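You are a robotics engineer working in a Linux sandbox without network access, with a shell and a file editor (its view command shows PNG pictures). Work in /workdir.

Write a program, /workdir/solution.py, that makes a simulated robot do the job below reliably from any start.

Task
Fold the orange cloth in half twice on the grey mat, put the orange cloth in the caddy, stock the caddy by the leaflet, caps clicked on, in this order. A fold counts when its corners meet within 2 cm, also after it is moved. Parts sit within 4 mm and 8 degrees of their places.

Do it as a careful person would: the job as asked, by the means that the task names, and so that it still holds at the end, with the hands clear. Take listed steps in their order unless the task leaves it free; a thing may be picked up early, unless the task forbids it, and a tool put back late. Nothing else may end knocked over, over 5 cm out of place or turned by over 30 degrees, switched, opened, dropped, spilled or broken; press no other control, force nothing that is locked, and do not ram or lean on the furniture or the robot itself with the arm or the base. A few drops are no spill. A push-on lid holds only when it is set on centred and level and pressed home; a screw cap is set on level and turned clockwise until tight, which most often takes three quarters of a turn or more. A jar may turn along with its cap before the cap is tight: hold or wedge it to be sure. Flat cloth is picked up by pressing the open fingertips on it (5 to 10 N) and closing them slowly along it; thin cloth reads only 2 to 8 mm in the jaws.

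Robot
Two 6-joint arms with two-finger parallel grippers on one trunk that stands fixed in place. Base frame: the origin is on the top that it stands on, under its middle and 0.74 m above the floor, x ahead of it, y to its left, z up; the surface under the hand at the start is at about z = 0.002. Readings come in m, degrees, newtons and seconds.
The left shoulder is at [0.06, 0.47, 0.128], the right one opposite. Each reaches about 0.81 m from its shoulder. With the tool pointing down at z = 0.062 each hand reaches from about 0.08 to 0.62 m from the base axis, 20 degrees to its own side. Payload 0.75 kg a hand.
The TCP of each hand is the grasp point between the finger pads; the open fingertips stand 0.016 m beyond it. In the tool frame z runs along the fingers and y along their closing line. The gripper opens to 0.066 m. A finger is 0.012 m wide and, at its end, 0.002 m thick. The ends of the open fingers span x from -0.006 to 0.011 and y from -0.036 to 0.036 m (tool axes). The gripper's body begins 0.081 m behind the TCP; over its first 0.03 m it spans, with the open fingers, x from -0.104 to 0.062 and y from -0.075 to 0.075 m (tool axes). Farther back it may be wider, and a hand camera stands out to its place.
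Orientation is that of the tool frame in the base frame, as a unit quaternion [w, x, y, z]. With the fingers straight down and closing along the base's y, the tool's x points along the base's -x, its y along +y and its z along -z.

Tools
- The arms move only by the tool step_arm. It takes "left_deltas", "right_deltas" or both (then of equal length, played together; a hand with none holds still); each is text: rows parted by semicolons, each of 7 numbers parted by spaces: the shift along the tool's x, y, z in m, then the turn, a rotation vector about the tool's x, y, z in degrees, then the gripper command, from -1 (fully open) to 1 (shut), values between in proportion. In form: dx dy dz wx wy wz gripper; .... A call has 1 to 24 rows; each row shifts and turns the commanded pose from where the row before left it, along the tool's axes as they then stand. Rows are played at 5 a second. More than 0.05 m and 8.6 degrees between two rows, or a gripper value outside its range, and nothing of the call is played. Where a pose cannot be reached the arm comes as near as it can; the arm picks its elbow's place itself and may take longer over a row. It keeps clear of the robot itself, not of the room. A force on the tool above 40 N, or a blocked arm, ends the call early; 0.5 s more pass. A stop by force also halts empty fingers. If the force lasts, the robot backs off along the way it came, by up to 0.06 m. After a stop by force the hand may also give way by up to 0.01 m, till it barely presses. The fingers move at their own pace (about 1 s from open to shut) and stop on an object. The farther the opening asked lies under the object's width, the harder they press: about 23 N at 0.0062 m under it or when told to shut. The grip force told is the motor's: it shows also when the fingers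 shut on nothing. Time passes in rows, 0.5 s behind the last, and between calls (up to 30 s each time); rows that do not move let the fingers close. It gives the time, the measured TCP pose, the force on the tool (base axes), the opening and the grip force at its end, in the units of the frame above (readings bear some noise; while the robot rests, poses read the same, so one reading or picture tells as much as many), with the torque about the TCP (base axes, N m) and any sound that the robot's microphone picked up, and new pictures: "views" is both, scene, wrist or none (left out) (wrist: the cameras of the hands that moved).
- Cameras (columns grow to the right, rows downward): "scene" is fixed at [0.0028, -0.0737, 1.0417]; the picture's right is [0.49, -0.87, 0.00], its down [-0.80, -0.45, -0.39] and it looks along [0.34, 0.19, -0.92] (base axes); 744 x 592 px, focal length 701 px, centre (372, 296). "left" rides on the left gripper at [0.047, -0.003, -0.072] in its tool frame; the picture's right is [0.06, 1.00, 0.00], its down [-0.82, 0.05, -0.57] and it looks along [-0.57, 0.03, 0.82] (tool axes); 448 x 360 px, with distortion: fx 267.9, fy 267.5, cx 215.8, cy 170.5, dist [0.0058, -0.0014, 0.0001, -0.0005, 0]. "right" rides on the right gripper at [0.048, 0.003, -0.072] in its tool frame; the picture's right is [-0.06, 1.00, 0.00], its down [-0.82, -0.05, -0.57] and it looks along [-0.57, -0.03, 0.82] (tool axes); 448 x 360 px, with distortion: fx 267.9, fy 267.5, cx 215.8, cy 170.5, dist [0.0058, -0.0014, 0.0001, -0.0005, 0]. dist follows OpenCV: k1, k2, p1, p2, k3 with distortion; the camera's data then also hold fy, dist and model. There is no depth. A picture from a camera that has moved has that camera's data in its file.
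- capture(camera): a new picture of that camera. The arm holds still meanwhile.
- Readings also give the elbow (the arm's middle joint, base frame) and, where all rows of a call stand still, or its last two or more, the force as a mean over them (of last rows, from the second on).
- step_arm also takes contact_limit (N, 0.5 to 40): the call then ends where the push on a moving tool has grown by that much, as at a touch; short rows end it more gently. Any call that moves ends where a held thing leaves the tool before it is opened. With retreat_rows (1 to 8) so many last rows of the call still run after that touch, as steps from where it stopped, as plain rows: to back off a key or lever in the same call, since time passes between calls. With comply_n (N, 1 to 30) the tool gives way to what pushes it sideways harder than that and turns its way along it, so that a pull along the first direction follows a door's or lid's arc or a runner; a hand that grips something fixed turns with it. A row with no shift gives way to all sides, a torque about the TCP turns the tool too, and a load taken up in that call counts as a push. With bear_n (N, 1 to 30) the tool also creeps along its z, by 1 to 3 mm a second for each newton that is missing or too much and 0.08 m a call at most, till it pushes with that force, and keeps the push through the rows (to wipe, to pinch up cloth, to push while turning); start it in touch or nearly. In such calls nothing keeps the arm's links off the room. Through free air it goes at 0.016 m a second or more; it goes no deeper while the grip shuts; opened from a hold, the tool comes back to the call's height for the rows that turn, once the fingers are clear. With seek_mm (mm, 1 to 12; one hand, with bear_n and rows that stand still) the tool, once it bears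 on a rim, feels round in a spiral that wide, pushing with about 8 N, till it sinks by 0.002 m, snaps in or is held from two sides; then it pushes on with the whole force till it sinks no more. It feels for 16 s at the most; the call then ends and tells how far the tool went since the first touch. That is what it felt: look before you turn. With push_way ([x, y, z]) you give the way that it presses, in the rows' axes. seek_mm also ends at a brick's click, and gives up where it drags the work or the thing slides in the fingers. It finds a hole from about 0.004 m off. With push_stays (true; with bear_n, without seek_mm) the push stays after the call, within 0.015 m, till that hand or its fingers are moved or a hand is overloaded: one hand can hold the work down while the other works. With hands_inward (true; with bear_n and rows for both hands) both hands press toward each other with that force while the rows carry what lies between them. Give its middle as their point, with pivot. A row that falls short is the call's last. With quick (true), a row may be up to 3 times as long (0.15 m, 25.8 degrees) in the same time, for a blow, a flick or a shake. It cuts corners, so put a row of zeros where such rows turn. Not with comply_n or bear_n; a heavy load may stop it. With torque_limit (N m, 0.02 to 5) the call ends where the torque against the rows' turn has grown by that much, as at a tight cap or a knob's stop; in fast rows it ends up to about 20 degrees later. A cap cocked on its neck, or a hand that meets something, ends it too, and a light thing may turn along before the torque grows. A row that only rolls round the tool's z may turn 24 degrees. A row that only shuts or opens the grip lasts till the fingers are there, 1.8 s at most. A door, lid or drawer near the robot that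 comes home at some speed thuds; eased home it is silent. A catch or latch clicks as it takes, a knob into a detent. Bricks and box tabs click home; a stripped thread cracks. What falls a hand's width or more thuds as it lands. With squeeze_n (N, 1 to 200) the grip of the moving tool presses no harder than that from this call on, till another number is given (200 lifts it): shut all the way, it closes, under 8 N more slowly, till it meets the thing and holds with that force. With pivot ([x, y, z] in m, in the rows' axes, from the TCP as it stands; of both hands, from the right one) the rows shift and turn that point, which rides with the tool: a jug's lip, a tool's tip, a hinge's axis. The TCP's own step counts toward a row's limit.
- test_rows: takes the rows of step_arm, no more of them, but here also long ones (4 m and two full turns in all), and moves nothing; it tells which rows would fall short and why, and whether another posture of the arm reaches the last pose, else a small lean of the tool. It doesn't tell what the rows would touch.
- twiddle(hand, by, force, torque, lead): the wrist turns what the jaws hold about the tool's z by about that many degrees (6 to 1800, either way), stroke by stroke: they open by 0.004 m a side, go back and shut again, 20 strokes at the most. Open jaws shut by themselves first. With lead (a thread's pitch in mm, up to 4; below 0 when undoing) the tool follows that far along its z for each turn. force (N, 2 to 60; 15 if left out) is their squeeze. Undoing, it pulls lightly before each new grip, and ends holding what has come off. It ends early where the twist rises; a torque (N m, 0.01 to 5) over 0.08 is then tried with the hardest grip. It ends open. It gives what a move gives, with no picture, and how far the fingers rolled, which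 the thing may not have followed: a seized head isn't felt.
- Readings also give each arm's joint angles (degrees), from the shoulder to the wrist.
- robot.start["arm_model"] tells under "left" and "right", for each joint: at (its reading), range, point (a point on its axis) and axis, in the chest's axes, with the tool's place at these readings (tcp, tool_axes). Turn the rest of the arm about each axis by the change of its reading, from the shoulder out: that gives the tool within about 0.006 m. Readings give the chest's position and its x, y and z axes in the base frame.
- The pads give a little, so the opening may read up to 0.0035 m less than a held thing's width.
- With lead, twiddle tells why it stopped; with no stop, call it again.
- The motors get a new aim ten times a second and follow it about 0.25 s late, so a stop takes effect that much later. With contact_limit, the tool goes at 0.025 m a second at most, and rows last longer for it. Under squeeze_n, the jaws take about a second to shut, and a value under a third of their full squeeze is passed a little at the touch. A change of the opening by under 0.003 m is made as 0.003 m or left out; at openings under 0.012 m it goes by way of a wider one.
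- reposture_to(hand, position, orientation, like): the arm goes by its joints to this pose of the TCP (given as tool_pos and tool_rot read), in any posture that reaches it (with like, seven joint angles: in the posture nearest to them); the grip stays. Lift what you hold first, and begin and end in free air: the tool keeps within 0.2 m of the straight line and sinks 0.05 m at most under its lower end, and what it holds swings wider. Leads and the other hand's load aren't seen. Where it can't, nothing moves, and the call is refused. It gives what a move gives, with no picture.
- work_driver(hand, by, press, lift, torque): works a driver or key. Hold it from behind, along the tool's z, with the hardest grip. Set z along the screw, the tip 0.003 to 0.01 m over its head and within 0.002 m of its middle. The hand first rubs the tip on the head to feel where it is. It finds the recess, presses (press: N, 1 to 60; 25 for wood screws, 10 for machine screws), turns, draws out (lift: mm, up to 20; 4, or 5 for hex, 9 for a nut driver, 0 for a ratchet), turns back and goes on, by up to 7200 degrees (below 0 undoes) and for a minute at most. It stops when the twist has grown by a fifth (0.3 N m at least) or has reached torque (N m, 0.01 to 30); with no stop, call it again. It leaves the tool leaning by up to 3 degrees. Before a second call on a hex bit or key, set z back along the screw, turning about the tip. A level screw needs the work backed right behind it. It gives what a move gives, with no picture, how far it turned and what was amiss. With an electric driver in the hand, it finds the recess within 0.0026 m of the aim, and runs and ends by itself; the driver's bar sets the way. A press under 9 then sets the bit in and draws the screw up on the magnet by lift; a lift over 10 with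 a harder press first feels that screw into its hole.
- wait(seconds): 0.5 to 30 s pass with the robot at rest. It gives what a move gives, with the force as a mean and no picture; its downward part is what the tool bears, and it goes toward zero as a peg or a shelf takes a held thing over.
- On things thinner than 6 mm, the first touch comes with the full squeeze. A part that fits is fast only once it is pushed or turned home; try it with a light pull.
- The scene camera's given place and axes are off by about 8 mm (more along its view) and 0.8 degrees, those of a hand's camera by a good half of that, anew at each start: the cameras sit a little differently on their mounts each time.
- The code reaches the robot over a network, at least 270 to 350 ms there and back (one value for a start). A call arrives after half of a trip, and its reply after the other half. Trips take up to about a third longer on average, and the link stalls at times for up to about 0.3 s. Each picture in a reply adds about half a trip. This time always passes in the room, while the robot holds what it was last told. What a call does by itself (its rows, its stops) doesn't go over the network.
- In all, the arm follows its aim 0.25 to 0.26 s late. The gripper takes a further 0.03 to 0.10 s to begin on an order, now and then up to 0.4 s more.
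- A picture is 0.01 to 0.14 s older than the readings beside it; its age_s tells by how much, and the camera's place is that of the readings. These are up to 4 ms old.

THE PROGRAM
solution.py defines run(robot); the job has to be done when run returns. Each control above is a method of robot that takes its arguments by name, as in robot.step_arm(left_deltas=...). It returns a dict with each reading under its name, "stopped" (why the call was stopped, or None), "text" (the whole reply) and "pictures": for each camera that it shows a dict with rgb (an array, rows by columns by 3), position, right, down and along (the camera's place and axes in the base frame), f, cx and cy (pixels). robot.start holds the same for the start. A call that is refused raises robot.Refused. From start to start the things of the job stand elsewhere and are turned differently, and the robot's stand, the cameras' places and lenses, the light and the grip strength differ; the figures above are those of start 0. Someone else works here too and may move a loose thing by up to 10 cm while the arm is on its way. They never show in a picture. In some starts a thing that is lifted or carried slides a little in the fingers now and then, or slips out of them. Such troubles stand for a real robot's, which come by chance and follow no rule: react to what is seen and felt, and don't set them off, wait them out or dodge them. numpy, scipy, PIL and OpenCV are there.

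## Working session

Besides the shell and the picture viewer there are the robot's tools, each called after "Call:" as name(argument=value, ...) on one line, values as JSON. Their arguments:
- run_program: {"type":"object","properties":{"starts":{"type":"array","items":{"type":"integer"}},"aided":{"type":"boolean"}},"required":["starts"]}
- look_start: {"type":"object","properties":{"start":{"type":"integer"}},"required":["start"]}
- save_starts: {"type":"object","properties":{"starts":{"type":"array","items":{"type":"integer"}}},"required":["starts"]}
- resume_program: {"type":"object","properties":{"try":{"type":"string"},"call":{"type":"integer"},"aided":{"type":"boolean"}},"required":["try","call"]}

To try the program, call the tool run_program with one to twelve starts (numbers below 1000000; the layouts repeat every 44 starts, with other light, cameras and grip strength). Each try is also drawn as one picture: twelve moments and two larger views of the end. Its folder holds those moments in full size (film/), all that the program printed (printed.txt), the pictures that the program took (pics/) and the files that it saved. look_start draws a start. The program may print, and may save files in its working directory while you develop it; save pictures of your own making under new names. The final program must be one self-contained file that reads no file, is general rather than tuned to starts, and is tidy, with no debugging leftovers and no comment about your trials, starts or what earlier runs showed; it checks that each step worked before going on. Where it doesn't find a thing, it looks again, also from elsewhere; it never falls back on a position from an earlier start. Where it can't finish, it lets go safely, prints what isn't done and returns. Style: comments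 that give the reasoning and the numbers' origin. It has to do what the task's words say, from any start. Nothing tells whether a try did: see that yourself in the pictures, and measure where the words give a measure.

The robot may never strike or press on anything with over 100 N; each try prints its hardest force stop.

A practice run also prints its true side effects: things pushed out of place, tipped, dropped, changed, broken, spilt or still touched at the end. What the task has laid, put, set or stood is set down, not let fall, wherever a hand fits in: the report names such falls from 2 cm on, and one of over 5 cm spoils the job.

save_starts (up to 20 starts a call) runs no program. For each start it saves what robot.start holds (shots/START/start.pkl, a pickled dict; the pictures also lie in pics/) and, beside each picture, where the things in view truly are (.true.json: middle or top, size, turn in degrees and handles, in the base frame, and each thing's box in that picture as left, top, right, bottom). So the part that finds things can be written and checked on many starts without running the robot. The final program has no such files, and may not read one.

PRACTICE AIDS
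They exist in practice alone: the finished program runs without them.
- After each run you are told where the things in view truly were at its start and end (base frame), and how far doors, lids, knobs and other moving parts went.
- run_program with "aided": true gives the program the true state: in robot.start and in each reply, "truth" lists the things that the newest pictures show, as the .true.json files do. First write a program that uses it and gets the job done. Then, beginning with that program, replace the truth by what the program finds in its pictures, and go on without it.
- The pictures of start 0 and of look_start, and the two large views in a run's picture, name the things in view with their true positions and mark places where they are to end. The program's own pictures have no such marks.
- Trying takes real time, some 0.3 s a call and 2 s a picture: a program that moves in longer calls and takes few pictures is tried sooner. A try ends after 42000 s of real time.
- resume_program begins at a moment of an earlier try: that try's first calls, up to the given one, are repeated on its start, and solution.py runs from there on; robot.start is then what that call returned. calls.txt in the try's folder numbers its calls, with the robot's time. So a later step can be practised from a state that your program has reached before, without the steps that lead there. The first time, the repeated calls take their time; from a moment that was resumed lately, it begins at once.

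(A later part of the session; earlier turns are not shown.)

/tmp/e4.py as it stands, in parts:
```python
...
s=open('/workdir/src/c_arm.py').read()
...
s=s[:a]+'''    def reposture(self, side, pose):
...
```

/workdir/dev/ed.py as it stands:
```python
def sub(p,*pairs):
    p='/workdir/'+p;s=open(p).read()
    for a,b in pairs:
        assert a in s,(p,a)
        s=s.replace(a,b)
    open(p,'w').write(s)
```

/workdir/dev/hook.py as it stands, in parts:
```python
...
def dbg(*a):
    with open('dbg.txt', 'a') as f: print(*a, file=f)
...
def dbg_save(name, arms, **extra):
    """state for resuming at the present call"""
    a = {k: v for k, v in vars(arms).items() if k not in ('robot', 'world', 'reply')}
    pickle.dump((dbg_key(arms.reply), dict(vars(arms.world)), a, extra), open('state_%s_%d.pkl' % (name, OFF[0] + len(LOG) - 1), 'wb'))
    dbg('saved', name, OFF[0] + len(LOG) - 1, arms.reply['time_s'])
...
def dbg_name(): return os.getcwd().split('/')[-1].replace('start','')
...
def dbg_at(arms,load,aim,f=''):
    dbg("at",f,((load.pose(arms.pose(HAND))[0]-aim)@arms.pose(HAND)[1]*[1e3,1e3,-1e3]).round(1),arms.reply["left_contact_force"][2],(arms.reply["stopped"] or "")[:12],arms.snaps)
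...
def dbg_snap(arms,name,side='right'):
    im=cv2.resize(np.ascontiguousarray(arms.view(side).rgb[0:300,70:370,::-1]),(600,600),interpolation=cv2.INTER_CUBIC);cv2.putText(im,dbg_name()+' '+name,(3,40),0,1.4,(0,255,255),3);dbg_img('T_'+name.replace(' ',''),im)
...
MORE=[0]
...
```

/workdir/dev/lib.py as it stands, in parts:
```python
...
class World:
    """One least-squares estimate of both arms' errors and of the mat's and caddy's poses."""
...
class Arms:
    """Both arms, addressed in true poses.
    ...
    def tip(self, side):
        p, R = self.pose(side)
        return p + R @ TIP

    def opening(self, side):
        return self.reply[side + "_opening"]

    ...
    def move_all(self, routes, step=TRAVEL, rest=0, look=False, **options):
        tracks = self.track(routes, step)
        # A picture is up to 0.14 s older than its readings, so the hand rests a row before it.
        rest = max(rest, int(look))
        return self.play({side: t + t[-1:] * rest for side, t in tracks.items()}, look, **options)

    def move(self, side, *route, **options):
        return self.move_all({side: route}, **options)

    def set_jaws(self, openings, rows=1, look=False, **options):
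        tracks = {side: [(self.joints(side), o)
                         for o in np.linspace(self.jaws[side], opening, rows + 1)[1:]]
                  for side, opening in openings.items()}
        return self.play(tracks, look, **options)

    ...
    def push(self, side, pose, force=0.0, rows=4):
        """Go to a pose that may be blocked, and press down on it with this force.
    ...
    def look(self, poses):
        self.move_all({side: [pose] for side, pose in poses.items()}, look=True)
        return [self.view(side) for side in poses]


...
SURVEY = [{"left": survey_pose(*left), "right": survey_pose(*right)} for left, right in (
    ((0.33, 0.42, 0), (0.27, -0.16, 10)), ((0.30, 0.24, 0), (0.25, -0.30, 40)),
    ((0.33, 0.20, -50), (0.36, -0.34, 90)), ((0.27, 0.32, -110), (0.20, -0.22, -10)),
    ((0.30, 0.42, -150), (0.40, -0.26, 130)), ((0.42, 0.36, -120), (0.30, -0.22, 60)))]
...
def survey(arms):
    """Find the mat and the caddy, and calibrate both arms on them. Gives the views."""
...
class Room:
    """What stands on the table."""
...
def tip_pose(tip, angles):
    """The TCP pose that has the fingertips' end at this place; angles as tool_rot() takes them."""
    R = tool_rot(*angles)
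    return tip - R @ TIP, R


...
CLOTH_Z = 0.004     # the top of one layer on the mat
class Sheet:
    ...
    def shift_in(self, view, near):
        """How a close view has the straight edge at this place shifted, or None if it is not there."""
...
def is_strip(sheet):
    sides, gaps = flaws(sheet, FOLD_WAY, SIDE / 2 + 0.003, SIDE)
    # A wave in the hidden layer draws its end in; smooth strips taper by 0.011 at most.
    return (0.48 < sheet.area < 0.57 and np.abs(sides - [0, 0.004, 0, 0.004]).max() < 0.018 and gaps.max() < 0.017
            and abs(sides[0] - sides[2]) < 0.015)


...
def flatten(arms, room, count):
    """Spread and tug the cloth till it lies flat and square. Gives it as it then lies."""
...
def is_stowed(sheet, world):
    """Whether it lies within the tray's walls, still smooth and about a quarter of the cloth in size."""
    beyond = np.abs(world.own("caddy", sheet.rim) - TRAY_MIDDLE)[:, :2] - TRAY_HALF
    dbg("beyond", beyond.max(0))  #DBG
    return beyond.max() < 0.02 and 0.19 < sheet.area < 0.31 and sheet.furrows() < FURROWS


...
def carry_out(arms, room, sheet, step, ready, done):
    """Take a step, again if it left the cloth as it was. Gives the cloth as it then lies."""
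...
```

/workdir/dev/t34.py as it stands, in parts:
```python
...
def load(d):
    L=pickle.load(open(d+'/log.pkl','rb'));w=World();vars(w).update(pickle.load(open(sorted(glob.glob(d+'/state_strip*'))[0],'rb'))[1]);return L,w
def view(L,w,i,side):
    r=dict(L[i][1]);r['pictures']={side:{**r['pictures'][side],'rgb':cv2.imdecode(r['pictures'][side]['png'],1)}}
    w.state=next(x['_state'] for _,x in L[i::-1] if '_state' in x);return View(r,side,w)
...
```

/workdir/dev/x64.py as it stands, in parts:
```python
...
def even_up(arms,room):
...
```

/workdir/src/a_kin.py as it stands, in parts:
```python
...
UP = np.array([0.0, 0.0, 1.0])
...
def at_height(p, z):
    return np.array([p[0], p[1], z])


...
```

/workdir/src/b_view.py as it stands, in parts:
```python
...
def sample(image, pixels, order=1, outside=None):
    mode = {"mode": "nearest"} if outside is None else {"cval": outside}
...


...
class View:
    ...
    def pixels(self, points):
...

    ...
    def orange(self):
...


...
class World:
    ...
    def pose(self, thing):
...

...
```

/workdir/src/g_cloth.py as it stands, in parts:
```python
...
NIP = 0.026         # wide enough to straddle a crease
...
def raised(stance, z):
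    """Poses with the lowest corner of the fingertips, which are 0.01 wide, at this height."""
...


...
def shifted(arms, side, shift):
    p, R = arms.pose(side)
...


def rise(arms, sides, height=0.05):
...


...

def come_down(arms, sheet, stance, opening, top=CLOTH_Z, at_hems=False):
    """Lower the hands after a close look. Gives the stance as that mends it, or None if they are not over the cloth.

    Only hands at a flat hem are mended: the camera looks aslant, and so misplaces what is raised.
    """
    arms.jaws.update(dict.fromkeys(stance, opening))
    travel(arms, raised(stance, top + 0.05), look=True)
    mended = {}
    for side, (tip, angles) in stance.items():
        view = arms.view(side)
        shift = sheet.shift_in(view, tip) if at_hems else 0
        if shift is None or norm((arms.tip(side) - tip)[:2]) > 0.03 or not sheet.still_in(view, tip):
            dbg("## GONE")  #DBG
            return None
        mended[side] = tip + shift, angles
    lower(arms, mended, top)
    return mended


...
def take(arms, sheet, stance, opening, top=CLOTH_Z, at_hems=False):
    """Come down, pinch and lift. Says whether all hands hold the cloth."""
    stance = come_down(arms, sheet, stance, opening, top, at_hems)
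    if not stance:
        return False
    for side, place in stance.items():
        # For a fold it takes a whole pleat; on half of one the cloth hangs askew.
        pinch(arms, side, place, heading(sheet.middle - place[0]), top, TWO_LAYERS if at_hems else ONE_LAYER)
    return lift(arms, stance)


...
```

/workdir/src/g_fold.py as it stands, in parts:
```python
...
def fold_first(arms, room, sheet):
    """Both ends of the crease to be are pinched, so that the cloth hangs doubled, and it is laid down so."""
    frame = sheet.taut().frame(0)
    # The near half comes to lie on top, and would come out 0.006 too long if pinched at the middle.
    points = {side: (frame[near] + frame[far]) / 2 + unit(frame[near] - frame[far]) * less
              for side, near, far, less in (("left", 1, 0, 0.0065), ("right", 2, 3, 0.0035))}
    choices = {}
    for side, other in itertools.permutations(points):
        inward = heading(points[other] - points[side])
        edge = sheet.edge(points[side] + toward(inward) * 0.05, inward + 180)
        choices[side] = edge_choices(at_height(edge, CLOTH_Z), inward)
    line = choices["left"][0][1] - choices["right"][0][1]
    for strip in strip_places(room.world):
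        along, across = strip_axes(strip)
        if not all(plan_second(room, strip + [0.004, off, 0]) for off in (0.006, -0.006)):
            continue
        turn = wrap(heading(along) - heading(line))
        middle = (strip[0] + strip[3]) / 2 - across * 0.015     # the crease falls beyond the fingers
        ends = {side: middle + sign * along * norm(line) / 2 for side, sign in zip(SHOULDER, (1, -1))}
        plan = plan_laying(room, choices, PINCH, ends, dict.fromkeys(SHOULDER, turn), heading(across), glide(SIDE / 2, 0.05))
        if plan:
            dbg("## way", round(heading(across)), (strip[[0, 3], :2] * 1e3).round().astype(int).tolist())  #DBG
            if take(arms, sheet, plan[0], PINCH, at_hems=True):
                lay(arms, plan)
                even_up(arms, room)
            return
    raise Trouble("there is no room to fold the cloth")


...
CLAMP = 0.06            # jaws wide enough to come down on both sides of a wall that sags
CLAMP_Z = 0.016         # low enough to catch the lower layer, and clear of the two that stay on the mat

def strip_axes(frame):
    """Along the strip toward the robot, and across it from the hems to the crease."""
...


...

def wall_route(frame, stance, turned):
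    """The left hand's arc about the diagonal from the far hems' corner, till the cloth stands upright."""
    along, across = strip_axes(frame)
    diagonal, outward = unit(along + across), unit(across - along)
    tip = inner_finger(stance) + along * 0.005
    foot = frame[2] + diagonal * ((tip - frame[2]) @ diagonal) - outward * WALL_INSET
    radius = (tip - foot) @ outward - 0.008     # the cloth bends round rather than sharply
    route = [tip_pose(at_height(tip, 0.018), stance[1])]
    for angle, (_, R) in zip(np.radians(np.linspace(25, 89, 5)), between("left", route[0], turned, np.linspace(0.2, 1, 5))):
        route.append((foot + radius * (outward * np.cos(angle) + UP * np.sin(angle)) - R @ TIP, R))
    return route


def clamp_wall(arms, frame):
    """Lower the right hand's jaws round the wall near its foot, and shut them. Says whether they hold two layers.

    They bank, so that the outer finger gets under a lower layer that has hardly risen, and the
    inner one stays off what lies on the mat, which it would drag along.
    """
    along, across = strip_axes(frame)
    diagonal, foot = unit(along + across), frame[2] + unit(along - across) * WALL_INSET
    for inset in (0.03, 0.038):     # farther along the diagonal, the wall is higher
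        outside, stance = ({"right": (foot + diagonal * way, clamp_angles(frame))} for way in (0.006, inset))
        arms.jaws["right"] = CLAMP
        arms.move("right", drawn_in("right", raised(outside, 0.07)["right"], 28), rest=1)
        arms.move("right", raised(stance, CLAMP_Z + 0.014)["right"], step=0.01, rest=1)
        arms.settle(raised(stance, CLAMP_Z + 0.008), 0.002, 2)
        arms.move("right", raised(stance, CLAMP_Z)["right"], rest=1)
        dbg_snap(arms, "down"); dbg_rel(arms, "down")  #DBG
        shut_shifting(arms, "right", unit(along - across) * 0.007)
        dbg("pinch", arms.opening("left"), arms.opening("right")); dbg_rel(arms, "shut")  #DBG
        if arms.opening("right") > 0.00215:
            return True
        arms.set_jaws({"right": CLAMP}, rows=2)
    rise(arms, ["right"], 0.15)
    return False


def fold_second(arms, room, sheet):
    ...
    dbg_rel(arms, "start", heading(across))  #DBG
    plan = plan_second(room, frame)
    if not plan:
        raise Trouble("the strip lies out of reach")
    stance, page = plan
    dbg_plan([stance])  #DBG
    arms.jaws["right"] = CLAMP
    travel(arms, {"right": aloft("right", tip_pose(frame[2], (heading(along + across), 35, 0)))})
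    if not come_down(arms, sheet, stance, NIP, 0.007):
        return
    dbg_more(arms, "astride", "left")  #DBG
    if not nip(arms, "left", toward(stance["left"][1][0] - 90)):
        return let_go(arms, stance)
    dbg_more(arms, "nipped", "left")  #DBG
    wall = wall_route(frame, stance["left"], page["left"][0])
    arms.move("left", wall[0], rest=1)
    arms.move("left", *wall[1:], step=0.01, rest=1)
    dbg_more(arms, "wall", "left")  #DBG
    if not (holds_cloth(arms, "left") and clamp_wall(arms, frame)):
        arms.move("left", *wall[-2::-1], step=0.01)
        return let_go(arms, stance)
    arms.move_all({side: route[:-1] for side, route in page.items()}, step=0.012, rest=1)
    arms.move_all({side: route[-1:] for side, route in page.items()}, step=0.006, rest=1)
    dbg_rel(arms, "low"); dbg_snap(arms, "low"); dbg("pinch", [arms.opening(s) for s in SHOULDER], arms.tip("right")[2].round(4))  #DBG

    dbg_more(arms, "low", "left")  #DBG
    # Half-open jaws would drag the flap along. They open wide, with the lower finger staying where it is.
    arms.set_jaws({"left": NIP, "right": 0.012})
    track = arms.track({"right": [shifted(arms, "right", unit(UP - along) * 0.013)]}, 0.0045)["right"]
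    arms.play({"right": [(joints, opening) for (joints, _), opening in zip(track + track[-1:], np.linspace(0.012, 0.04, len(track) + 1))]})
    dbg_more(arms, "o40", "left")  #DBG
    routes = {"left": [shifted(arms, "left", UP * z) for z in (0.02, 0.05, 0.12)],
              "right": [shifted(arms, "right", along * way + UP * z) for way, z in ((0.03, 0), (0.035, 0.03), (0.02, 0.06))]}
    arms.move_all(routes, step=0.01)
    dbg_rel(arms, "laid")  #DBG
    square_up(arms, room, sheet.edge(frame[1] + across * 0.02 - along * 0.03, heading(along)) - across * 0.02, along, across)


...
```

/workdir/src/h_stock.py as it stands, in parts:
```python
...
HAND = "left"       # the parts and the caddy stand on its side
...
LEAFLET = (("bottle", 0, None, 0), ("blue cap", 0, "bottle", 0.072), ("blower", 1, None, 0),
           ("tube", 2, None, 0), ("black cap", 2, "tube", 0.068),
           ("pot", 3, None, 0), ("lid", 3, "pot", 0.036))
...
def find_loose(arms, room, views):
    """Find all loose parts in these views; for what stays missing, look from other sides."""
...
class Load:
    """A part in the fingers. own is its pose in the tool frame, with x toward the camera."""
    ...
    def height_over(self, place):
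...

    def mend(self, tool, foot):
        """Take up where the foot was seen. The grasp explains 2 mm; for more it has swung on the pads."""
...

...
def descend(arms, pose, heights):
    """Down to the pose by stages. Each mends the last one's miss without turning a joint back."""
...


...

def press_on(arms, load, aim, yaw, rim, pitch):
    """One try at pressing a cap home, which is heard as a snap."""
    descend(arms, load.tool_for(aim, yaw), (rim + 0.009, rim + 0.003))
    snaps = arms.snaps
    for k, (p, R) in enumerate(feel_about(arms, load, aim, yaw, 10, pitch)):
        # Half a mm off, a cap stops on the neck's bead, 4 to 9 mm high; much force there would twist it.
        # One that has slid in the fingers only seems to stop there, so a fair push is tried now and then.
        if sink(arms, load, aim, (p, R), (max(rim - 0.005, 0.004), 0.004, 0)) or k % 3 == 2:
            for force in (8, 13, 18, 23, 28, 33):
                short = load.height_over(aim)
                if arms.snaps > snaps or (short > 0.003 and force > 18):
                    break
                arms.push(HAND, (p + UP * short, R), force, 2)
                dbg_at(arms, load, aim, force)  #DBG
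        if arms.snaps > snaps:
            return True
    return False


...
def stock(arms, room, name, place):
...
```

```bash
cd /workdir; cat dev/hook.py; cat dev/r.py; cat dev/c.sh; cat dev/build.py; grep -n "lid" -A45 runs/170_start28/dbg.txt | grep -E "at |grip|lost|result|snap" | head -40
```

```text
# ---- dev only ----
import pickle, os, sys, time, traceback
np.set_printoptions(precision=4, suppress=True, linewidth=220)
LOG = []; TAG = ['']; OFF = [0]
def dbg(*a):
    with open('dbg.txt', 'a') as f: print(*a, file=f)
def dbg_tag(t): TAG[0] = t; dbg('##', t)
def dbg_img(name, im):
    os.makedirs('dbg', exist_ok=True); cv2.imwrite('dbg/%03d_%s.jpg' % (len(LOG) - 1, name), im)
def dbg_move(arms, tracks, options):
    r = arms.reply; LOG[-1][1]['_state'] = arms.world.state.copy()
    extra = [l for l in r['text'].split('\n') if not l.startswith(('left_', 'right_', 'chest', 'left joints', 'right joints', 'time_s', 'truth', 'stops so far'))]
    g=hands_gap({s:arms.pose(s) for s in SHOULDER})
    if g<.012:dbg('## GAP %.0f'%(g*1e3))
    for s in tracks:
        dbg('%3d %4.0f' % (len(LOG) - 1, r['time_s']), s[0], 'n%d' % len(tracks[s]), np.round(arms.tip(s), 4), 'e', np.round(difference(arms.pose(s), arms.world.tool_pose(s, tracks[s][-1][0])), 1), 'F', r[s + '_contact_force'], 'op', r[s + '_opening'], r[s + '_grasp_force'], options or '', str(extra)[:300] if extra else '')
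def dbg_truth(name):
    for _, r in LOG[::-1]:
        for t in r.get('truth', []):
            if t['name'] == name: return t
class Rec:
    def __init__(s, robot):
        s.r = robot; s.start = robot.start; s.Refused = robot.Refused; LOG.append(('start', dict(robot.start)))
    def __getattr__(s, name):
        def f(**k):
            r = getattr(s.r, name)(**k); d = dict(r); d['_call'] = (name, k); LOG.append((TAG[0], d)); return r
        return f
def dbg_key(r): return tuple(np.round(np.r_[r['time_s'], r['left_tool_pos'], r['right_tool_pos']], 4).tolist())
def dbg_save(name, arms, **extra):
    """state for resuming at the present call"""
    a = {k: v for k, v in vars(arms).items() if k not in ('robot', 'world', 'reply')}
    pickle.dump((dbg_key(arms.reply), dict(vars(arms.world)), a, extra), open('state_%s_%d.pkl' % (name, OFF[0] + len(LOG) - 1), 'wb'))
    dbg('saved', name, OFF[0] + len(LOG) - 1, arms.reply['time_s'])
def dbg_resume(robot):
    """arms, extra for a resumed try, or None"""
    import glob
    if robot.start['time_s'] == 0: return None
    key = np.array(dbg_key(robot.start)); best = None
    for f in glob.glob('/workdir/runs/*/state_*.pkl'):
        try: k, w, a, extra = pickle.load(open(f, 'rb'))
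        except Exception: continue
        d = np.abs(np.array(k) - key) @ np.r_[0.001, np.ones(6)]
        if best is None or d < best[0]: best = d, f, w, a, extra
    d, f, w, a, extra = best; dbg('resumed', f, d); OFF[0] = int(f[:-4].split('_')[-1])
    world = World(); vars(world).update(w); arms = Arms(robot, world); vars(arms).update({k: v for k, v in a.items() if k not in ('told', 'lead')})
    TOP[0] = extra.get('top')
    return arms, extra
def dbg_begin(robot):
    got = dbg_resume(robot)
    if got: return got[0]
    arms = Arms(robot, World()); survey(arms); w = arms.world
    for s in SHOULDER: dbg(s, np.round(w.arm(s), 1))
    for t, n in (('mat', 'grey mat'), ('caddy', 'teal cleaning caddy')): dbg(t, w.pose(t)[0], heading(w.pose(t)[1][:, 0]), dbg_truth(n))
    dbg_save('survey', arms); return arms
def dev_run(robot, main):
    try: main(Rec(robot))
    except Exception: dbg(traceback.format_exc()); print(traceback.format_exc().split("\n")[-2][-120:])
    finally:
        for _, r in LOG:
            if 'pictures' in r: r['pictures'] = {c: {**P, 'rgb': None, 'png': cv2.imencode('.png', P['rgb'])[1]} for c, P in r['pictures'].items()}
        pickle.dump(LOG, open('log.pkl', 'wb'))
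LIKE = []
def dbg_like(*a): LIKE.append(a)
SH=dict(zip(['bottle','blower','tube','pot','blue cap','black cap','lid'],['white spray bottle','red air blower','yellow swab tube','green putty pot','blue bottle cap','black tube cap','green pot lid']))
def dbg_name(): return os.getcwd().split('/')[-1].replace('start','')
def dbg_part(v,poses,tag):
    if not LOG:return
    im=cv2.resize(np.ascontiguousarray(v.rgb[...,::-1]),None,fx=2,fy=2,interpolation=cv2.INTER_CUBIC)
    P=[PARTS[n].outline(v,p)[0] for n,p in poses]+[v.world.point('caddy',e.at) for e in(CADDY_EDGES,RIM_EDGES)];P=np.vstack(P)
    for p in v.pixels(P)[v.depth(P)>.02]:cv2.circle(im,tuple(np.clip((p+.5)*2-.5,-1e4,1e4).round().astype(int).tolist()),2,(255,0,255),-1)
    cv2.putText(im,dbg_name()+' %d '%(len(LOG)-1)+tag,(3,40),0,1.4,(0,255,255),3);dbg_img('P_'+tag.replace(' ',''),im)
def dbg_lost(arms,name,load):
    dbg('## LOST',name,'held' if load else 'pick',arms.reply['stopped'])
    if 'truth' in LOG[0][1]:arms.robot.capture(camera='scene');dbg(dbg_truth(SH[name]))
def dbg_result(arms,room,name):
    if 'truth' not in LOG[0][1]:return
    arms.robot.capture(camera='left');t=dbg_truth(SH[name]);c=dbg_truth('teal cleaning caddy');own=(np.array(t['centre'])-c['centre'])@rot_z(c['yaw'])
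    dbg('## RESULT',name,((np.r_[own[:2],t['foot_top_z'][0]]-room.stocked[name])*1e3).round(1),t['tilt'],'caddy',c['centre'][:2],c['yaw'])
def dbg_held(arms,load,own=None):
    v=arms.view('left');dbg_part(v,[(load.name,load.pose(v.tool))],'held '+load.name)
    if 'truth' not in LOG[0][1]:return
    t=dbg_truth(SH[load.name]);c=dbg_truth('teal cleaning caddy');f=load.pose(arms.pose('left'))[0]
    tp=arms.world.point('caddy',(at_height(np.array(t['centre'])-c['centre'],0))@rot_z(c['yaw']))
    d=(at_height(tp,t['foot_top_z'][0])-f)@arms.pose('left')[1]
    dbg('true',(d*1e3).round(1),t['tilt'],'' if own is None else ('off',((tp-arms.world.point('caddy',own))@arms.pose('left')[1]*1e3)[:2].round(1).tolist()))
def dbg_at(arms,load,aim,f=''):
    dbg("at",f,((load.pose(arms.pose(HAND))[0]-aim)@arms.pose(HAND)[1]*[1e3,1e3,-1e3]).round(1),arms.reply["left_contact_force"][2],(arms.reply["stopped"] or "")[:12],arms.snaps)
HEMS=[]
def dbg_hem(e,d):HEMS.append((e,d))
VIEWS=[[]];CORN=[None]
def dbg_views(v):VIEWS[0]=v
def dbg_shift(arms):
    t=dbg_truth('grey mat');p,R=arms.world.pose('mat');A=rot_z(wrap(heading(R[:,0])-90,180))
    return lambda q:at_height(p+A@(np.array(q)-t['top']),q[2])
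def dbg_corners(arms):
    t=dbg_truth('orange cloth')
    if not t:return np.zeros((0,3))
    f=dbg_shift(arms);c=CORN[0]=np.array([f(q) for q in t['own_corners']])
    dbg('cloth',(c*1e3).round().astype(int).tolist(),t['lies_open'],t['top_z'],'sides',(norm(c-np.roll(c,1,0))*1e3).round().astype(int),'diag',(norm(c[:2]-c[2:])*1e3).round().astype(int))
    return c
def dbg_pair(d,corners,way=0):
    c=CORN[0];f=lambda p:'?' if c is None else (lambda d:str(d.argmin()) if d.min()<.012 else '%d~'%d.argmin() if d.min()<.03 else 'x')(norm(c[:,:2]-p[:2]))
    dbg('## pair','%d%s'%(d,'b' if way<0 else 'f'),'-'.join(f(v[0]) for v in corners.values()))
def dbg_plan(x):dbg('plan',[{s[0]:np.round(np.r_[st[s][0][:2]*1e3,wrap(st[s][1][0]),st[s][1][1:]]).astype(int).tolist() for s in st} if st else None for st in x])
def dbg_look(arms,sh,folds,way=None):
    tag=['heap' if len([1 for t,_ in LOG if t])==0 else 'laid','strip','packet','tray'][folds];dbg_tag(tag);c=dbg_corners(arms)
    sides,gaps=sh.shape([0,FOLD_WAY,FOLD_WAY,FOLD_WAY][folds]);m=''
    if len(c) and not folds:TOP[0]=np.argsort(c[:,0])[:2].tolist()
    if len(c) and folds:
        D=norm(c[:,None]-c);m='MIS %d'%(1e3*(np.sort(D,1)[:,1].max() if folds==1 else D.max()))
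    dbg('sheet %s %.3f'%(tag,sh.area),(sides*1e3).round().astype(int).tolist(),(gaps*1e3).round().astype(int).tolist(),m,'unseen',sh.unseen,'fur',sh.furrows())
    dbg_sheet(sh,c,tag,.19 if folds<2 else .12);dbg_save(tag,arms,top=TOP[0])
def dbg_sheet(sh,c,tag,half=.19):
    cell=half/300;u=np.arange(half,-half,-cell)[:600];m=sh.middle;X,Y=np.meshgrid(m[0]+u,m[1]+u,indexing='ij');P=np.stack([X,Y,X*0+.004],-1)
    acc=np.zeros((600,600,3));n=np.zeros((600,600,1))
    for v in VIEWS[0]:
        px=v.pixels(P).astype(np.float32);im=cv2.remap(np.ascontiguousarray(v.rgb[...,::-1]),px[...,0],px[...,1],cv2.INTER_CUBIC);s=v.sees(P)[...,None];acc+=im*s;n+=s
    im=(acc/np.maximum(n,1)).astype(np.uint8);f=lambda p:(int((m[1]+half-p[1])/cell),int((m[0]+half-p[0])/cell))
    for k,p in enumerate(c):cv2.circle(im,f(p),4,(0,255,0),2);cv2.putText(im,str(k),f(p),0,1,(255,255,255),2)
    cv2.putText(im,dbg_name()+' '+tag,(3,40),0,1.4,(0,255,255),3);dbg_img('S_'+tag,im)

FILM=[0]
def dbg_leg(arms,k):
    if not FILM[0]:return
    r=arms.robot.capture(camera='scene');P=r['pictures']['scene'];t=dbg_truth('orange cloth');c=np.array(t['own_corners']);D=norm(c[:,None]-c)
    m=np.array(t['centre'])-P['position'];u=int(P['cx']+P['f']*(m@P['right'])/(m@P['along']));v=int(P['cy']+P['f']*(m@P['down'])/(m@P['along']))
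    im=np.pad(P['rgb'][...,::-1],((200,200),(200,200),(0,0)))[v+90:v+310,u+90:u+310];im=cv2.resize(np.ascontiguousarray(im),(600,600),interpolation=cv2.INTER_CUBIC)
    cv2.putText(im,'leg%d %d'%(k,D.max()*1e3),(3,40),0,1.4,(0,255,255),3);dbg_img('S_leg',im);dbg('leg',k,(c*1e3).round().astype(int).tolist(),[(arms.tip(s)*1e3).round().astype(int).tolist() for s in SHOULDER])
def variant(V):
    """next variant of a batch of resumes"""
    try:k=int(open('/workdir/dev/count').read())
    except Exception:k=0
    open('/workdir/dev/count','w').write(str(k+1));dbg('pinch variant',V[k%len(V)]);return V[k%len(V)]

def dbg_snap(arms,name,side='right'):
    im=cv2.resize(np.ascontiguousarray(arms.view(side).rgb[0:300,70:370,::-1]),(600,600),interpolation=cv2.INTER_CUBIC);cv2.putText(im,dbg_name()+' '+name,(3,40),0,1.4,(0,255,255),3);dbg_img('T_'+name.replace(' ',''),im)
REL={};TOP=[None]
def dbg_rel(arms,tag,inward=None):
    """corners as upper 1, lower 1, lower 2, upper 2: outward, along, up"""
    if 'truth' not in LOG[0][1]:return
    arms.robot.capture(camera='scene');c=np.array(dbg_truth('orange cloth')['own_corners'])
    if inward is not None:REL['u']=-toward(inward)
    u=REL['u'];v=np.cross(UP,u)
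    if tag=='start':
        a=[k for k in range(4) if c[k]@v>c.mean(0)@v];pairs=[(k,[j for j in((k+1)%4,(k-1)%4) if j not in a][0]) for k in a];pairs.sort(key=lambda p:-c[list(p),2].sum()-.3*(c[list(p)]@u).sum())
        if TOP[0] is not None:pairs.sort(key=lambda p:p[0] not in TOP[0])
        REL['k']=[pairs[0][0],pairs[1][0],pairs[1][1],pairs[0][1]]
    c=c[REL['k']]
    if inward is not None:REL['o']=c[1:3].mean(0)
    o=REL['o'];dbg('rel',tag,(np.c_[(c-o)@u,(c-o)@v,c[:,2]]*1e3).round().astype(int).tolist())
def dbg_ends(arms,points,ways,tag):
    for p,way in zip(points,ways):
        R=tool_rot(way,0);cam=at_height(p,.13)-toward(way)*.045;pose=cam-R@[.047,0,-.072],R;arms.jaws['right']=FULL_OPENING
        if reachable('right',*pose):
            travel(arms,{'right':pose},look=True);dbg_snap(arms,tag);LOG[-1][1]['_end']=(tag,p,way)

def dbg_second(st,page):
    f=lambda R:'%d/%d'%(np.degrees(np.arcsin(R[0,2])),np.degrees(np.arcsin(R[1,2])))
    dbg('theta',st and [int(wrap(a)) for a in st['left'][1]],page and ' '.join(f(R) for _,R in page['left'])+' R '+f(page['right'][-1][1]))

MORE=[0]
def dbg_more(arms,tag,side='right'):
    if MORE[0] and tag in('astride','nipped','wall'):
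        if tag in('wall','nipped'):dbg_rel(arms,tag)
        dbg_snap(arms,'m'+tag,side)
def dbg_trail(arms):
    if not MORE[0]:return
    arms.robot.capture(camera='scene');c=np.array(dbg_truth('orange cloth')['own_corners']);d=arms.tip('left')-c.mean(0);h=heading(d)
    c=c[REL['k']] if REL else c;f=(c[:2].mean(0)-c[2:].mean(0))@rot_z(h)
    dbg('pinch h%d m%d f%d,%d'%(h,1e3*norm(c[:,None]-c).max(),f[0]*1e3,f[1]*1e3))

"""r.py run : offsets of the layers, stroke by stroke"""
import glob,re,sys,numpy as np,ast
for d in sorted(glob.glob('/workdir/runs/%s*'%sys.argv[1])):
    out=[]
    for l in open(d+'/dbg.txt'):
        w=l.split()
        if l.startswith('rel'):
            r=np.array(ast.literal_eval(l[l.index('[['):l.index(']]')+2]));f=lambda a:','.join(map(str,a[:2]))
            if w[1] in('start','far','near','mid','nipped','wall','shut'):out.append('%s:%s|%s'%(w[1][:2],f(r[0]-r[1]),f(r[3]-r[2]) if w[1] not in('nipped','wall','shut') else ''))
            elif w[1] in('laid','patted','stroked'):out.append('%s:%s/%s'%(w[1][0].upper(),f(r[0]-r[2]),f(r[1]-r[2])))
        k=re.match(r'pinch (0\.\d+) (-?0\.\d+)$',l)
        if k:out.append('c%.1f/%.1f'%(float(k[1])*1e3,float(k[2])*1e3))
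        k=re.match(r'sheet (strip|packet|tray) (\S+) (\[.*\]) MIS (\d+).*fur (\d+)',l)
        if k:out.append('\n   %s %s %s M%s f%s'%(k[1][0].upper(),k[2][1:],k[3].replace(' ',''),k[4],k[5]))
        if l.startswith(('## STOP','## MISS','## GONE')):out.append(l[3:30].strip())
    print(d.split('start')[-1]+':',' '.join(out).strip())
# c.sh run : one line per start
for d in /workdir/runs/$1*; do echo -n "${d##*_start}: "; grep -h '^sheet\|^## \(pair\|toss\|MISS\|GONE\|STOP\|GAP\|BEND\)\|Trouble:\|Error' $d/dbg.txt | sed 's/^## //; s/^sheet \(.\)[a-z]* \([0-9.]*\) .*\] \(MIS \([0-9]*\)\)\? unseen.*/\1\2(\4)/; s/()//; s/\([a-z]\)0\./\1./; s/pair /P/' | cut -c1-60 | tr '\n' ' '; echo; done
"""build.py dev [experiment.py] | final | lib"""
import sys,glob,re
parts=[open(f).read().rstrip('\n')+'\n' for f in sorted(glob.glob('/workdir/src/*.py'))]
src='\n\n'.join(parts)
if sys.argv[1]=='final':
    src='\n'.join(l for l in src.split('\n') if not l.rstrip().endswith('#DBG'))
    assert 'dbg' not in src.lower()
    open('/workdir/solution.py','w').write(src)
else:
    src=src.replace('def run(robot):','def main(robot):')+'\n\n'+open('/workdir/dev/hook.py').read()
    open('/workdir/dev/lib.py','w').write(src)
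    if sys.argv[1]=='dev':
        if len(sys.argv)>2:src+='\n\n'+open(sys.argv[2]).read()
        src+='\n\ndef run(robot):\n    dev_run(robot, main)\n'
        open('/workdir/solution.py','w').write(src)
compile(src,'s','exec')
47-grip bottle 0.0299 23.7 [ 2.7  0.  54.6]
58-at  [-0.5  0.2 17.4] 1.6  0
60-at  [-0.9 -0.8 13.8] 2.2  0
62-at 3 [ 0.5 -1.4 -0.7] 2.2  0
76-grip blue cap 0.0235 24.0 [ 3.5 -0.  23.1]
254:grip lid 0.035 24.1 [ 2.4  0.  19.6]
264-at  [-0.1 -0.5  5.1] 3.5  2
266-at  [-0.4 -0.2  0.9] 2.5  2
268-at 8 [ 0.6 -0.5 -0.6] 13.0  2
270-at 13 [ 0.6 -0.3 -1.1] 17.1  2
272-at 18 [ 1.  -0.6 -6. ] 16.5  2
274-at 23 [  3.5  -1.1 -15.7] 13.6  2
276-at 28 [  3.4  -1.1 -19.8] 24.8  2
277-163  357 l n3 [0.3196 0.1334 0.025 ] e [ 8.2 -9.7 28.1 -2.8 -2.6 -0.5] F [-0.1, -0.3, 4.0] op 0.0326 24.3  ['stopped in row 3 (left hand): the force on the tool passed its limit at 41 N (the readings are from after the stop); the commanded pose is now the measured one']
278-at 33 [  3.1  -1.  -20.4] 4.0 stopped in r 2
282-at 8 [  1.9  -1.3 -19.1] 2.1  2
284-at 13 [  1.   -1.  -20.6] 17.4  2
286-at 18 [  0.8  -1.  -20.8] 25.0  2
288-at 23 [  0.8  -1.  -20.9] 30.7  2
290-at 28 [  0.7  -1.  -20.9] 37.7  2
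292-at 33 [  0.6  -1.  -20.9] 38.5  2
296-at 8 [ -0.1  -1.4 -20.4] 7.5  2
298-at 13 [ -0.2  -1.5 -20.5] 17.1  2
586:grip lid 0.0325 24.5 [ 2.1  0.  19.7]
596-at  [ 0.2 -1.1  3.3] 1.7  2
598-at  [-0.4 -0.7 -0.6] 1.2  2
600-at 8 [ 2.4 -2.1 -8.9] 1.2  2
602-at 13 [  3.2  -2.8 -18. ] 8.7  2
604-at 18 [  1.3  -0.9 -20.7] 23.3  2
606-at 23 [  1.3  -0.9 -20.8] 35.5  2
608-at 28 [  1.2  -0.9 -20.9] 37.2  2
609-358  690 l n3 [0.3164 0.131  0.0248] e [  8.5 -11.6  28.8  -3.5  -2.9   0. ] F [-0.1, 0.0, 4.5] op 0.0326 24.3  ['stopped in row 3 (left hand): the force on the tool passed its limit at 43 N (the readings are from after the stop); the commanded pose is now the measured one']
610-at 33 [  1.2  -0.8 -20.6] 4.5 stopped in r 2
614-at 8 [  2.9  -1.  -20.2] 1.2  2
616-at 13 [  2.2  -0.7 -20.5] 19.0  2
618-at 18 [  2.1  -0.6 -20.7] 23.4  2
620-at 23 [  2.   -0.6 -20.8] 25.1  2
622-at 28 [  2.   -0.6 -20.8] 32.5  2
624-at 33 [  1.9  -0.6 -20.9] 39.6  2
628-at 8 [ -1.2  -0.7 -20.5] 5.1  2
```

```bash
cd /workdir; grep -n "^TIP" src/*.py; cat > /tmp/e.py <<'EOF'
import sys;sys.path.insert(0,'dev')
from ed import sub
sub('src/g_cloth.py',
('''def come_down(arms, sheet, stance, opening, top=CLOTH_Z, at_hems=False):
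    """Lower the hands after a close look. Gives the stance as that mends it, or None if they are not over the cloth.

    Only hands at a flat hem are mended: the camera looks aslant, and so misplaces what is raised.
    """''','''def come_down(arms, sheet, stance, opening, top=CLOTH_Z, mend=None):
    """Lower the hands after a close look. Gives their stance, or None if they are not over the cloth.

    mend(view, tip) gives the shift that the close view asks of a hand.
    """'''),
('shift = sheet.shift_in(view, tip) if at_hems else 0','shift = mend(view, tip) if mend else 0'),
('stance = come_down(arms, sheet, stance, opening, top, at_hems)','''# The camera looks aslant, so it places a flat hem well but not the raised corners of a heap.
    stance = come_down(arms, sheet, stance, opening, top, sheet.shift_in if at_hems else None)'''))
sub('src/g_fold.py',
('''    # The near half comes to lie on top, and would come out 0.006 too long if pinched at the middle.
''','''    # The near half comes to lie on top. Pinched at the middle, it would come out 0.01 long at the left
    # hand's end and 0.003 short at the other.
'''),
('(("left", 1, 0, 0.0065), ("right", 2, 3, 0.0035))','(("left", 1, 0, 0.005), ("right", 2, 3, -0.0015))'),
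('                even_up(arms, room)\n',''),
('arms.opening("right") > 0.00215:','arms.opening("right") > FIRM_HOLD:'),
('''CLAMP_Z = 0.016 ''','''FIRM_HOLD = 0.00215     # the jaws read 0.002 or less if they have only the rim of the lower layer
CLAMP_Z = 0.016 '''),
('''def wall_route(''','''def crease_shift(frame, view, tip):
    """The shift that puts the nip's middle 0.003 outside the crease, as a close view has it.

    From 0.008 outside it misses; inside, the outer finger sweeps one layer over the other.
    """
    (along, across), outward = strip_axes(frame), np.arange(-0.011, 0.007, 0.0005)
    points = at_height(tip, 0.006) + np.linspace(-0.006, 0.006, 5)[:, None, None] * along + outward[:, None] * across
    cloth = sample(view.orange(), view.pixels(points), 0, False) > 0
    dbg("crease", (np.where(cloth, outward, outward[0]).max(1) * 1e3).round(1).tolist())  #DBG
    return across * (np.median(np.where(cloth, outward, outward[0]).max(1)) + 0.003)


def wall_route('''),
('''    if not come_down(arms, sheet, stance, NIP, 0.007):
        return
''','''    stance = come_down(arms, sheet, stance, NIP, 0.007, functools.partial(crease_shift, frame))
    if not stance:
        return
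'''),
('''    # Half-open jaws would drag the flap along. They open wide, with the lower finger staying where it is.
    arms.set_jaws({"left": NIP, "right": 0.012})
''','''    # The flap's end stands up in the left hand. That lets go first, so that the end can't topple back.
    arms.set_jaws({"left": NIP}, rows=2)
    rise(arms, ["left"], 0.12)
    dbg_snap(arms, "one")  #DBG
    # Half-open jaws would drag the flap along. They open wide, with the lower finger staying where it is.
    arms.set_jaws({"right": 0.012})
'''),
('''    routes = {"left": [shifted(arms, "left", UP * z) for z in (0.02, 0.05, 0.12)],
              "right": [shifted(arms, "right", along * way + UP * z) for way, z in ((0.03, 0), (0.035, 0.03), (0.02, 0.06))]}
    arms.move_all(routes, step=0.01)
''','''    arms.move("right", *(shifted(arms, "right", along * way + UP * z) for way, z in ((0.03, 0), (0.035, 0.03), (0.02, 0.06))), step=0.01)
'''))
sub('src/h_stock.py',
('''def press_on(''','''def press_top(arms, load, aim, yaw):
    """Let go of a cap that sits on its neck and press on its top. If it doesn't snap, take hold of it again."""
    def over(height):
        return tip_pose(aim + UP * height, (yaw, 0, 0))

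    part, snaps, loose = load.part, arms.snaps, 2 * load.part.radius + 0.012
    arms.push(HAND, arms.pose(HAND), rows=2)
    arms.set_jaws({HAND: loose}, rows=2)
    arms.move(HAND, over(part.height + 0.015), step=0.008, rest=1)
    arms.set_jaws({HAND: part.radius}, rows=3)
    arms.push(HAND, over(part.height), 4)
    height = arms.tip(HAND)[2] - aim[2]
    for force in (12, 19, 25, 30, 34):
        if arms.snaps == snaps:
            arms.push(HAND, over(height), force, 2)
            dbg("top", force, ((arms.tip(HAND) - aim) * 1e3 - UP * part.height * 1e3).round(1), arms.reply["left_contact_force"][2], arms.snaps)  #DBG
    arms.push(HAND, over(height + 0.006), rows=3)
    if arms.snaps == snaps:
        arms.set_jaws({HAND: loose}, rows=2)
        descend(arms, over(height - part.height + part.grip), (0.008, 0))
        arms.set_jaws({HAND: 0})
        load.own = Load(arms, load.name, aim + UP * (height - part.height)).own


def press_on('''),
('''            for force in (8, 13, 18, 23, 28, 33):
                short = load.height_over(aim)
                if arms.snaps > snaps or (short > 0.003 and force > 18):
                    break
                arms.push(HAND, (p + UP * short, R), force, 2)
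                dbg_at(arms, load, aim, force)  #DBG
''','''            for force in (8, 13, 18):
                short = load.height_over(aim)
                if arms.snaps == snaps and short > -0.002:
                    arms.push(HAND, (p + UP * short, R), force, 2)
                    dbg_at(arms, load, aim, force)  #DBG
            # The fingers slide down a cap at about 17 N, and a stiff one takes 25.
            if arms.snaps == snaps and (load.height_over(aim) < 0.003 or k == 8):
                press_top(arms, load, aim, yaw)
'''))
EOF
python /tmp/e.py; grep -n "^import\|^from" src/a_kin.py; grep -n "def sample" -A12 src/b_view.py; grep -h "^at 8\|^at 13\|^at 18\|^at 23\|^at 28" runs/1[3-6]*/dbg.txt | tail -60 | cut -c1-40 | paste - - - 
```

```text
src/a_kin.py:36:TIP = np.array([0.0023, 0.0, 0.016])
5:import itertools
7:import cv2
8:import numpy as np
9:from scipy import ndimage
10:from scipy.optimize import least_squares
11:from scipy.spatial.transform import Rotation
71:def sample(image, pixels, order=1, outside=None):
72-    mode = {"mode": "nearest"} if outside is None else {"cval": outside}
73-    return ndimage.map_coordinates(image, [pixels[..., 1], pixels[..., 0]], order=order, **mode)
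74-
75-
76-def blobs(mask, least):
77-    """The connected parts of a mask with at least so many pixels, the largest first."""
78-    count, labels, stats, _ = cv2.connectedComponentsWithStats(mask.astype(np.uint8))
79-    order = sorted(range(1, count), key=lambda k: -stats[k, cv2.CC_STAT_AREA])
80-    return [labels == k for k in order if stats[k, cv2.CC_STAT_AREA] >= least]
81-
82-
83-def grow(mask, pixels):
at 18 [ 1.6 -2.8 -3.2] 9.5  2	at 23 [-1.  -3.3 -7.7] 20.4  3	at 8 [ 0.8 -0.8  0.7] 8.6  0
at 13 [ 1.  -0.9  0.2] 14.4  0	at 18 [ 1.3 -1.2 -1.3] 19.3  1	at 8 [ 0.4 -0.7 -1.1] 13.6  1
at 13 [-0.  -0.7 -2. ] 17.4  2	at 8 [-2.  -1.8  5.5] 9.4  2	at 13 [ 1.  -2.8 -0.9] 7.4  2
at 18 [ 0.3 -2.  -2.4] 21.5  3	at 8 [-0.6 -2.1  0.7] 12.4  0	at 13 [-0.5 -2.   0.6] 16.9  0
at 18 [-0.5 -2.2 -0.2] 23.3  1	at 8 [-2.  -0.1  0. ] 11.6  1	at 13 [-2.1  0.4 -0.9] 17.0  2
at 8 [ 1.  -1.2 -0.4] 10.4  2	at 13 [ 0.9 -1.  -1.5] 16.0  3	at 8 [ 0.2  0.2 -0.2] 10.4  0
at 13 [ 0.8  0.3 -0.9] 15.1  0	at 18 [ 0.4 -0.1 -1.8] 20.5  1	at 8 [ 1.2 -0.1  0.4] 6.0  1
at 13 [ 1.3 -0.9 -0.2] 13.0  1	at 18 [ 1.3 -0.9 -0.6] 16.2  2	at 8 [-0.2 -1.1  0.4] 10.8  2
at 13 [-0.2 -1.3 -0.8] 14.7  3	at 8 [-1.4 -0.5 10.7] 9.0  0	at 13 [-0.  -0.3 10.5] 16.2  0
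at 18 [ 0.2 -0.2 10.4] 20.4  0	at 8 [ 0.7  1.2 -0.5] 10.9  0	at 13 [ 0.4  1.1 -1.3] 16.1  1
at 8 [ 0.3 -0.1  0.3] 10.3  1	at 13 [-0.   0.1 -0.7] 17.6  2	at 8 [0.1 0.3 0.4] 9.9  2
at 13 [ 0.4  0.1 -0.7] 14.1  3	at 8 [-2.1 -0.7  9.1] 8.8  0	at 13 [-2.5 -0.4  8.6] 18.0  0
at 18 [ 0.1 -0.1  0.4] 14.3  0	at 23 [ 0.7  0.  -6.4] 18.9  1	at 8 [-0.1  0.3 -0.6] 9.3  1
at 13 [-0.4  0.1 -0.9] 14.8  1	at 18 [-0.2 -0.4 -1.8] 22.1  2	at 8 [-0.3  0.5  0.7] 14.7  2
at 13 [-0.1  0.5  0.6] 17.7  2	at 18 [ 0.2  0.8 -0.8] 17.5  2	at 23 [ 0.3  0.2 -2.2] 22.5  3
at 8 [-0.6 -0.4  0.5] 10.0  0	at 13 [-0.5 -0.2  0.4] 16.2  0	at 18 [-0.5 -0.7 -0.4] 20.1  1
at 8 [-1.6 -0.2  6.7] 9.6  1	at 13 [-1.9 -0.7  6.1] 13.7  1	at 18 [-2.2 -0.7  2.4] 15.5  1
at 23 [-2.2 -0.6  1. ] 21.6  1	at 28 [-1.3  0.1  0.7] 24.9  1	at 8 [2.3 0.9 0.2] 10.6  1
at 13 [2.5 1.1 0.1] 19.2  1	at 18 [ 4.8  0.7 -3.4] 17.9  2	at 8 [ 0.5 -1.6 -1.4] 4.9  2
at 13 [-0.  -1.2 -1.7] 15.1  2	at 18 [-0.3 -0.9 -1.6] 20.3  2	at 23 [-0.2 -1.1 -2.4] 21.4  3
```

```bash
cd /workdir; sed -i 's/^import itertools$/import functools\nimport itertools/' src/a_kin.py; cat > /tmp/e.py <<'EOF'
import sys;sys.path.insert(0,'dev')
from ed import sub
sub('src/h_stock.py',('''            for force in (8, 13, 18):
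''','''            for force in (8, 13, 18):
                if force > SOFT[0]: break  #DBG
'''))
EOF
python /tmp/e.py; echo "SOFT=[99]" >> dev/hook.py; cat > dev/x65.py <<'EOF'
def main(robot):
    arms = Arms(robot, World());room=Room(arms.world);views = survey(arms);dbg_save("survey", arms)
    find_loose(arms, room, [view for view in views if view.side == HAND][:len(SURVEY)])
    if dbg_name().split('_')[-1] in('28','109'):
        SOFT[0]=8
        for name, *place in LEAFLET:stock(arms, room, name, place)
        return
    sheet = flatten(arms, room, itertools.count())
    sheet = carry_out(arms, room, sheet, fold_first, is_flat, lambda s:dbg('## OK' if is_strip(s) else '## STOP strip') or .45<s.area<.62);MORE[0]=1
    sheet = carry_out(arms, room, sheet, fold_second, is_strip, is_packet)
    MORE[0]=0
    carry_out(arms, room, sheet, stow, is_packet, lambda stowed: is_stowed(stowed, room.world))
EOF
python dev/build.py dev dev/x65.py
```

```text
(no output)
```

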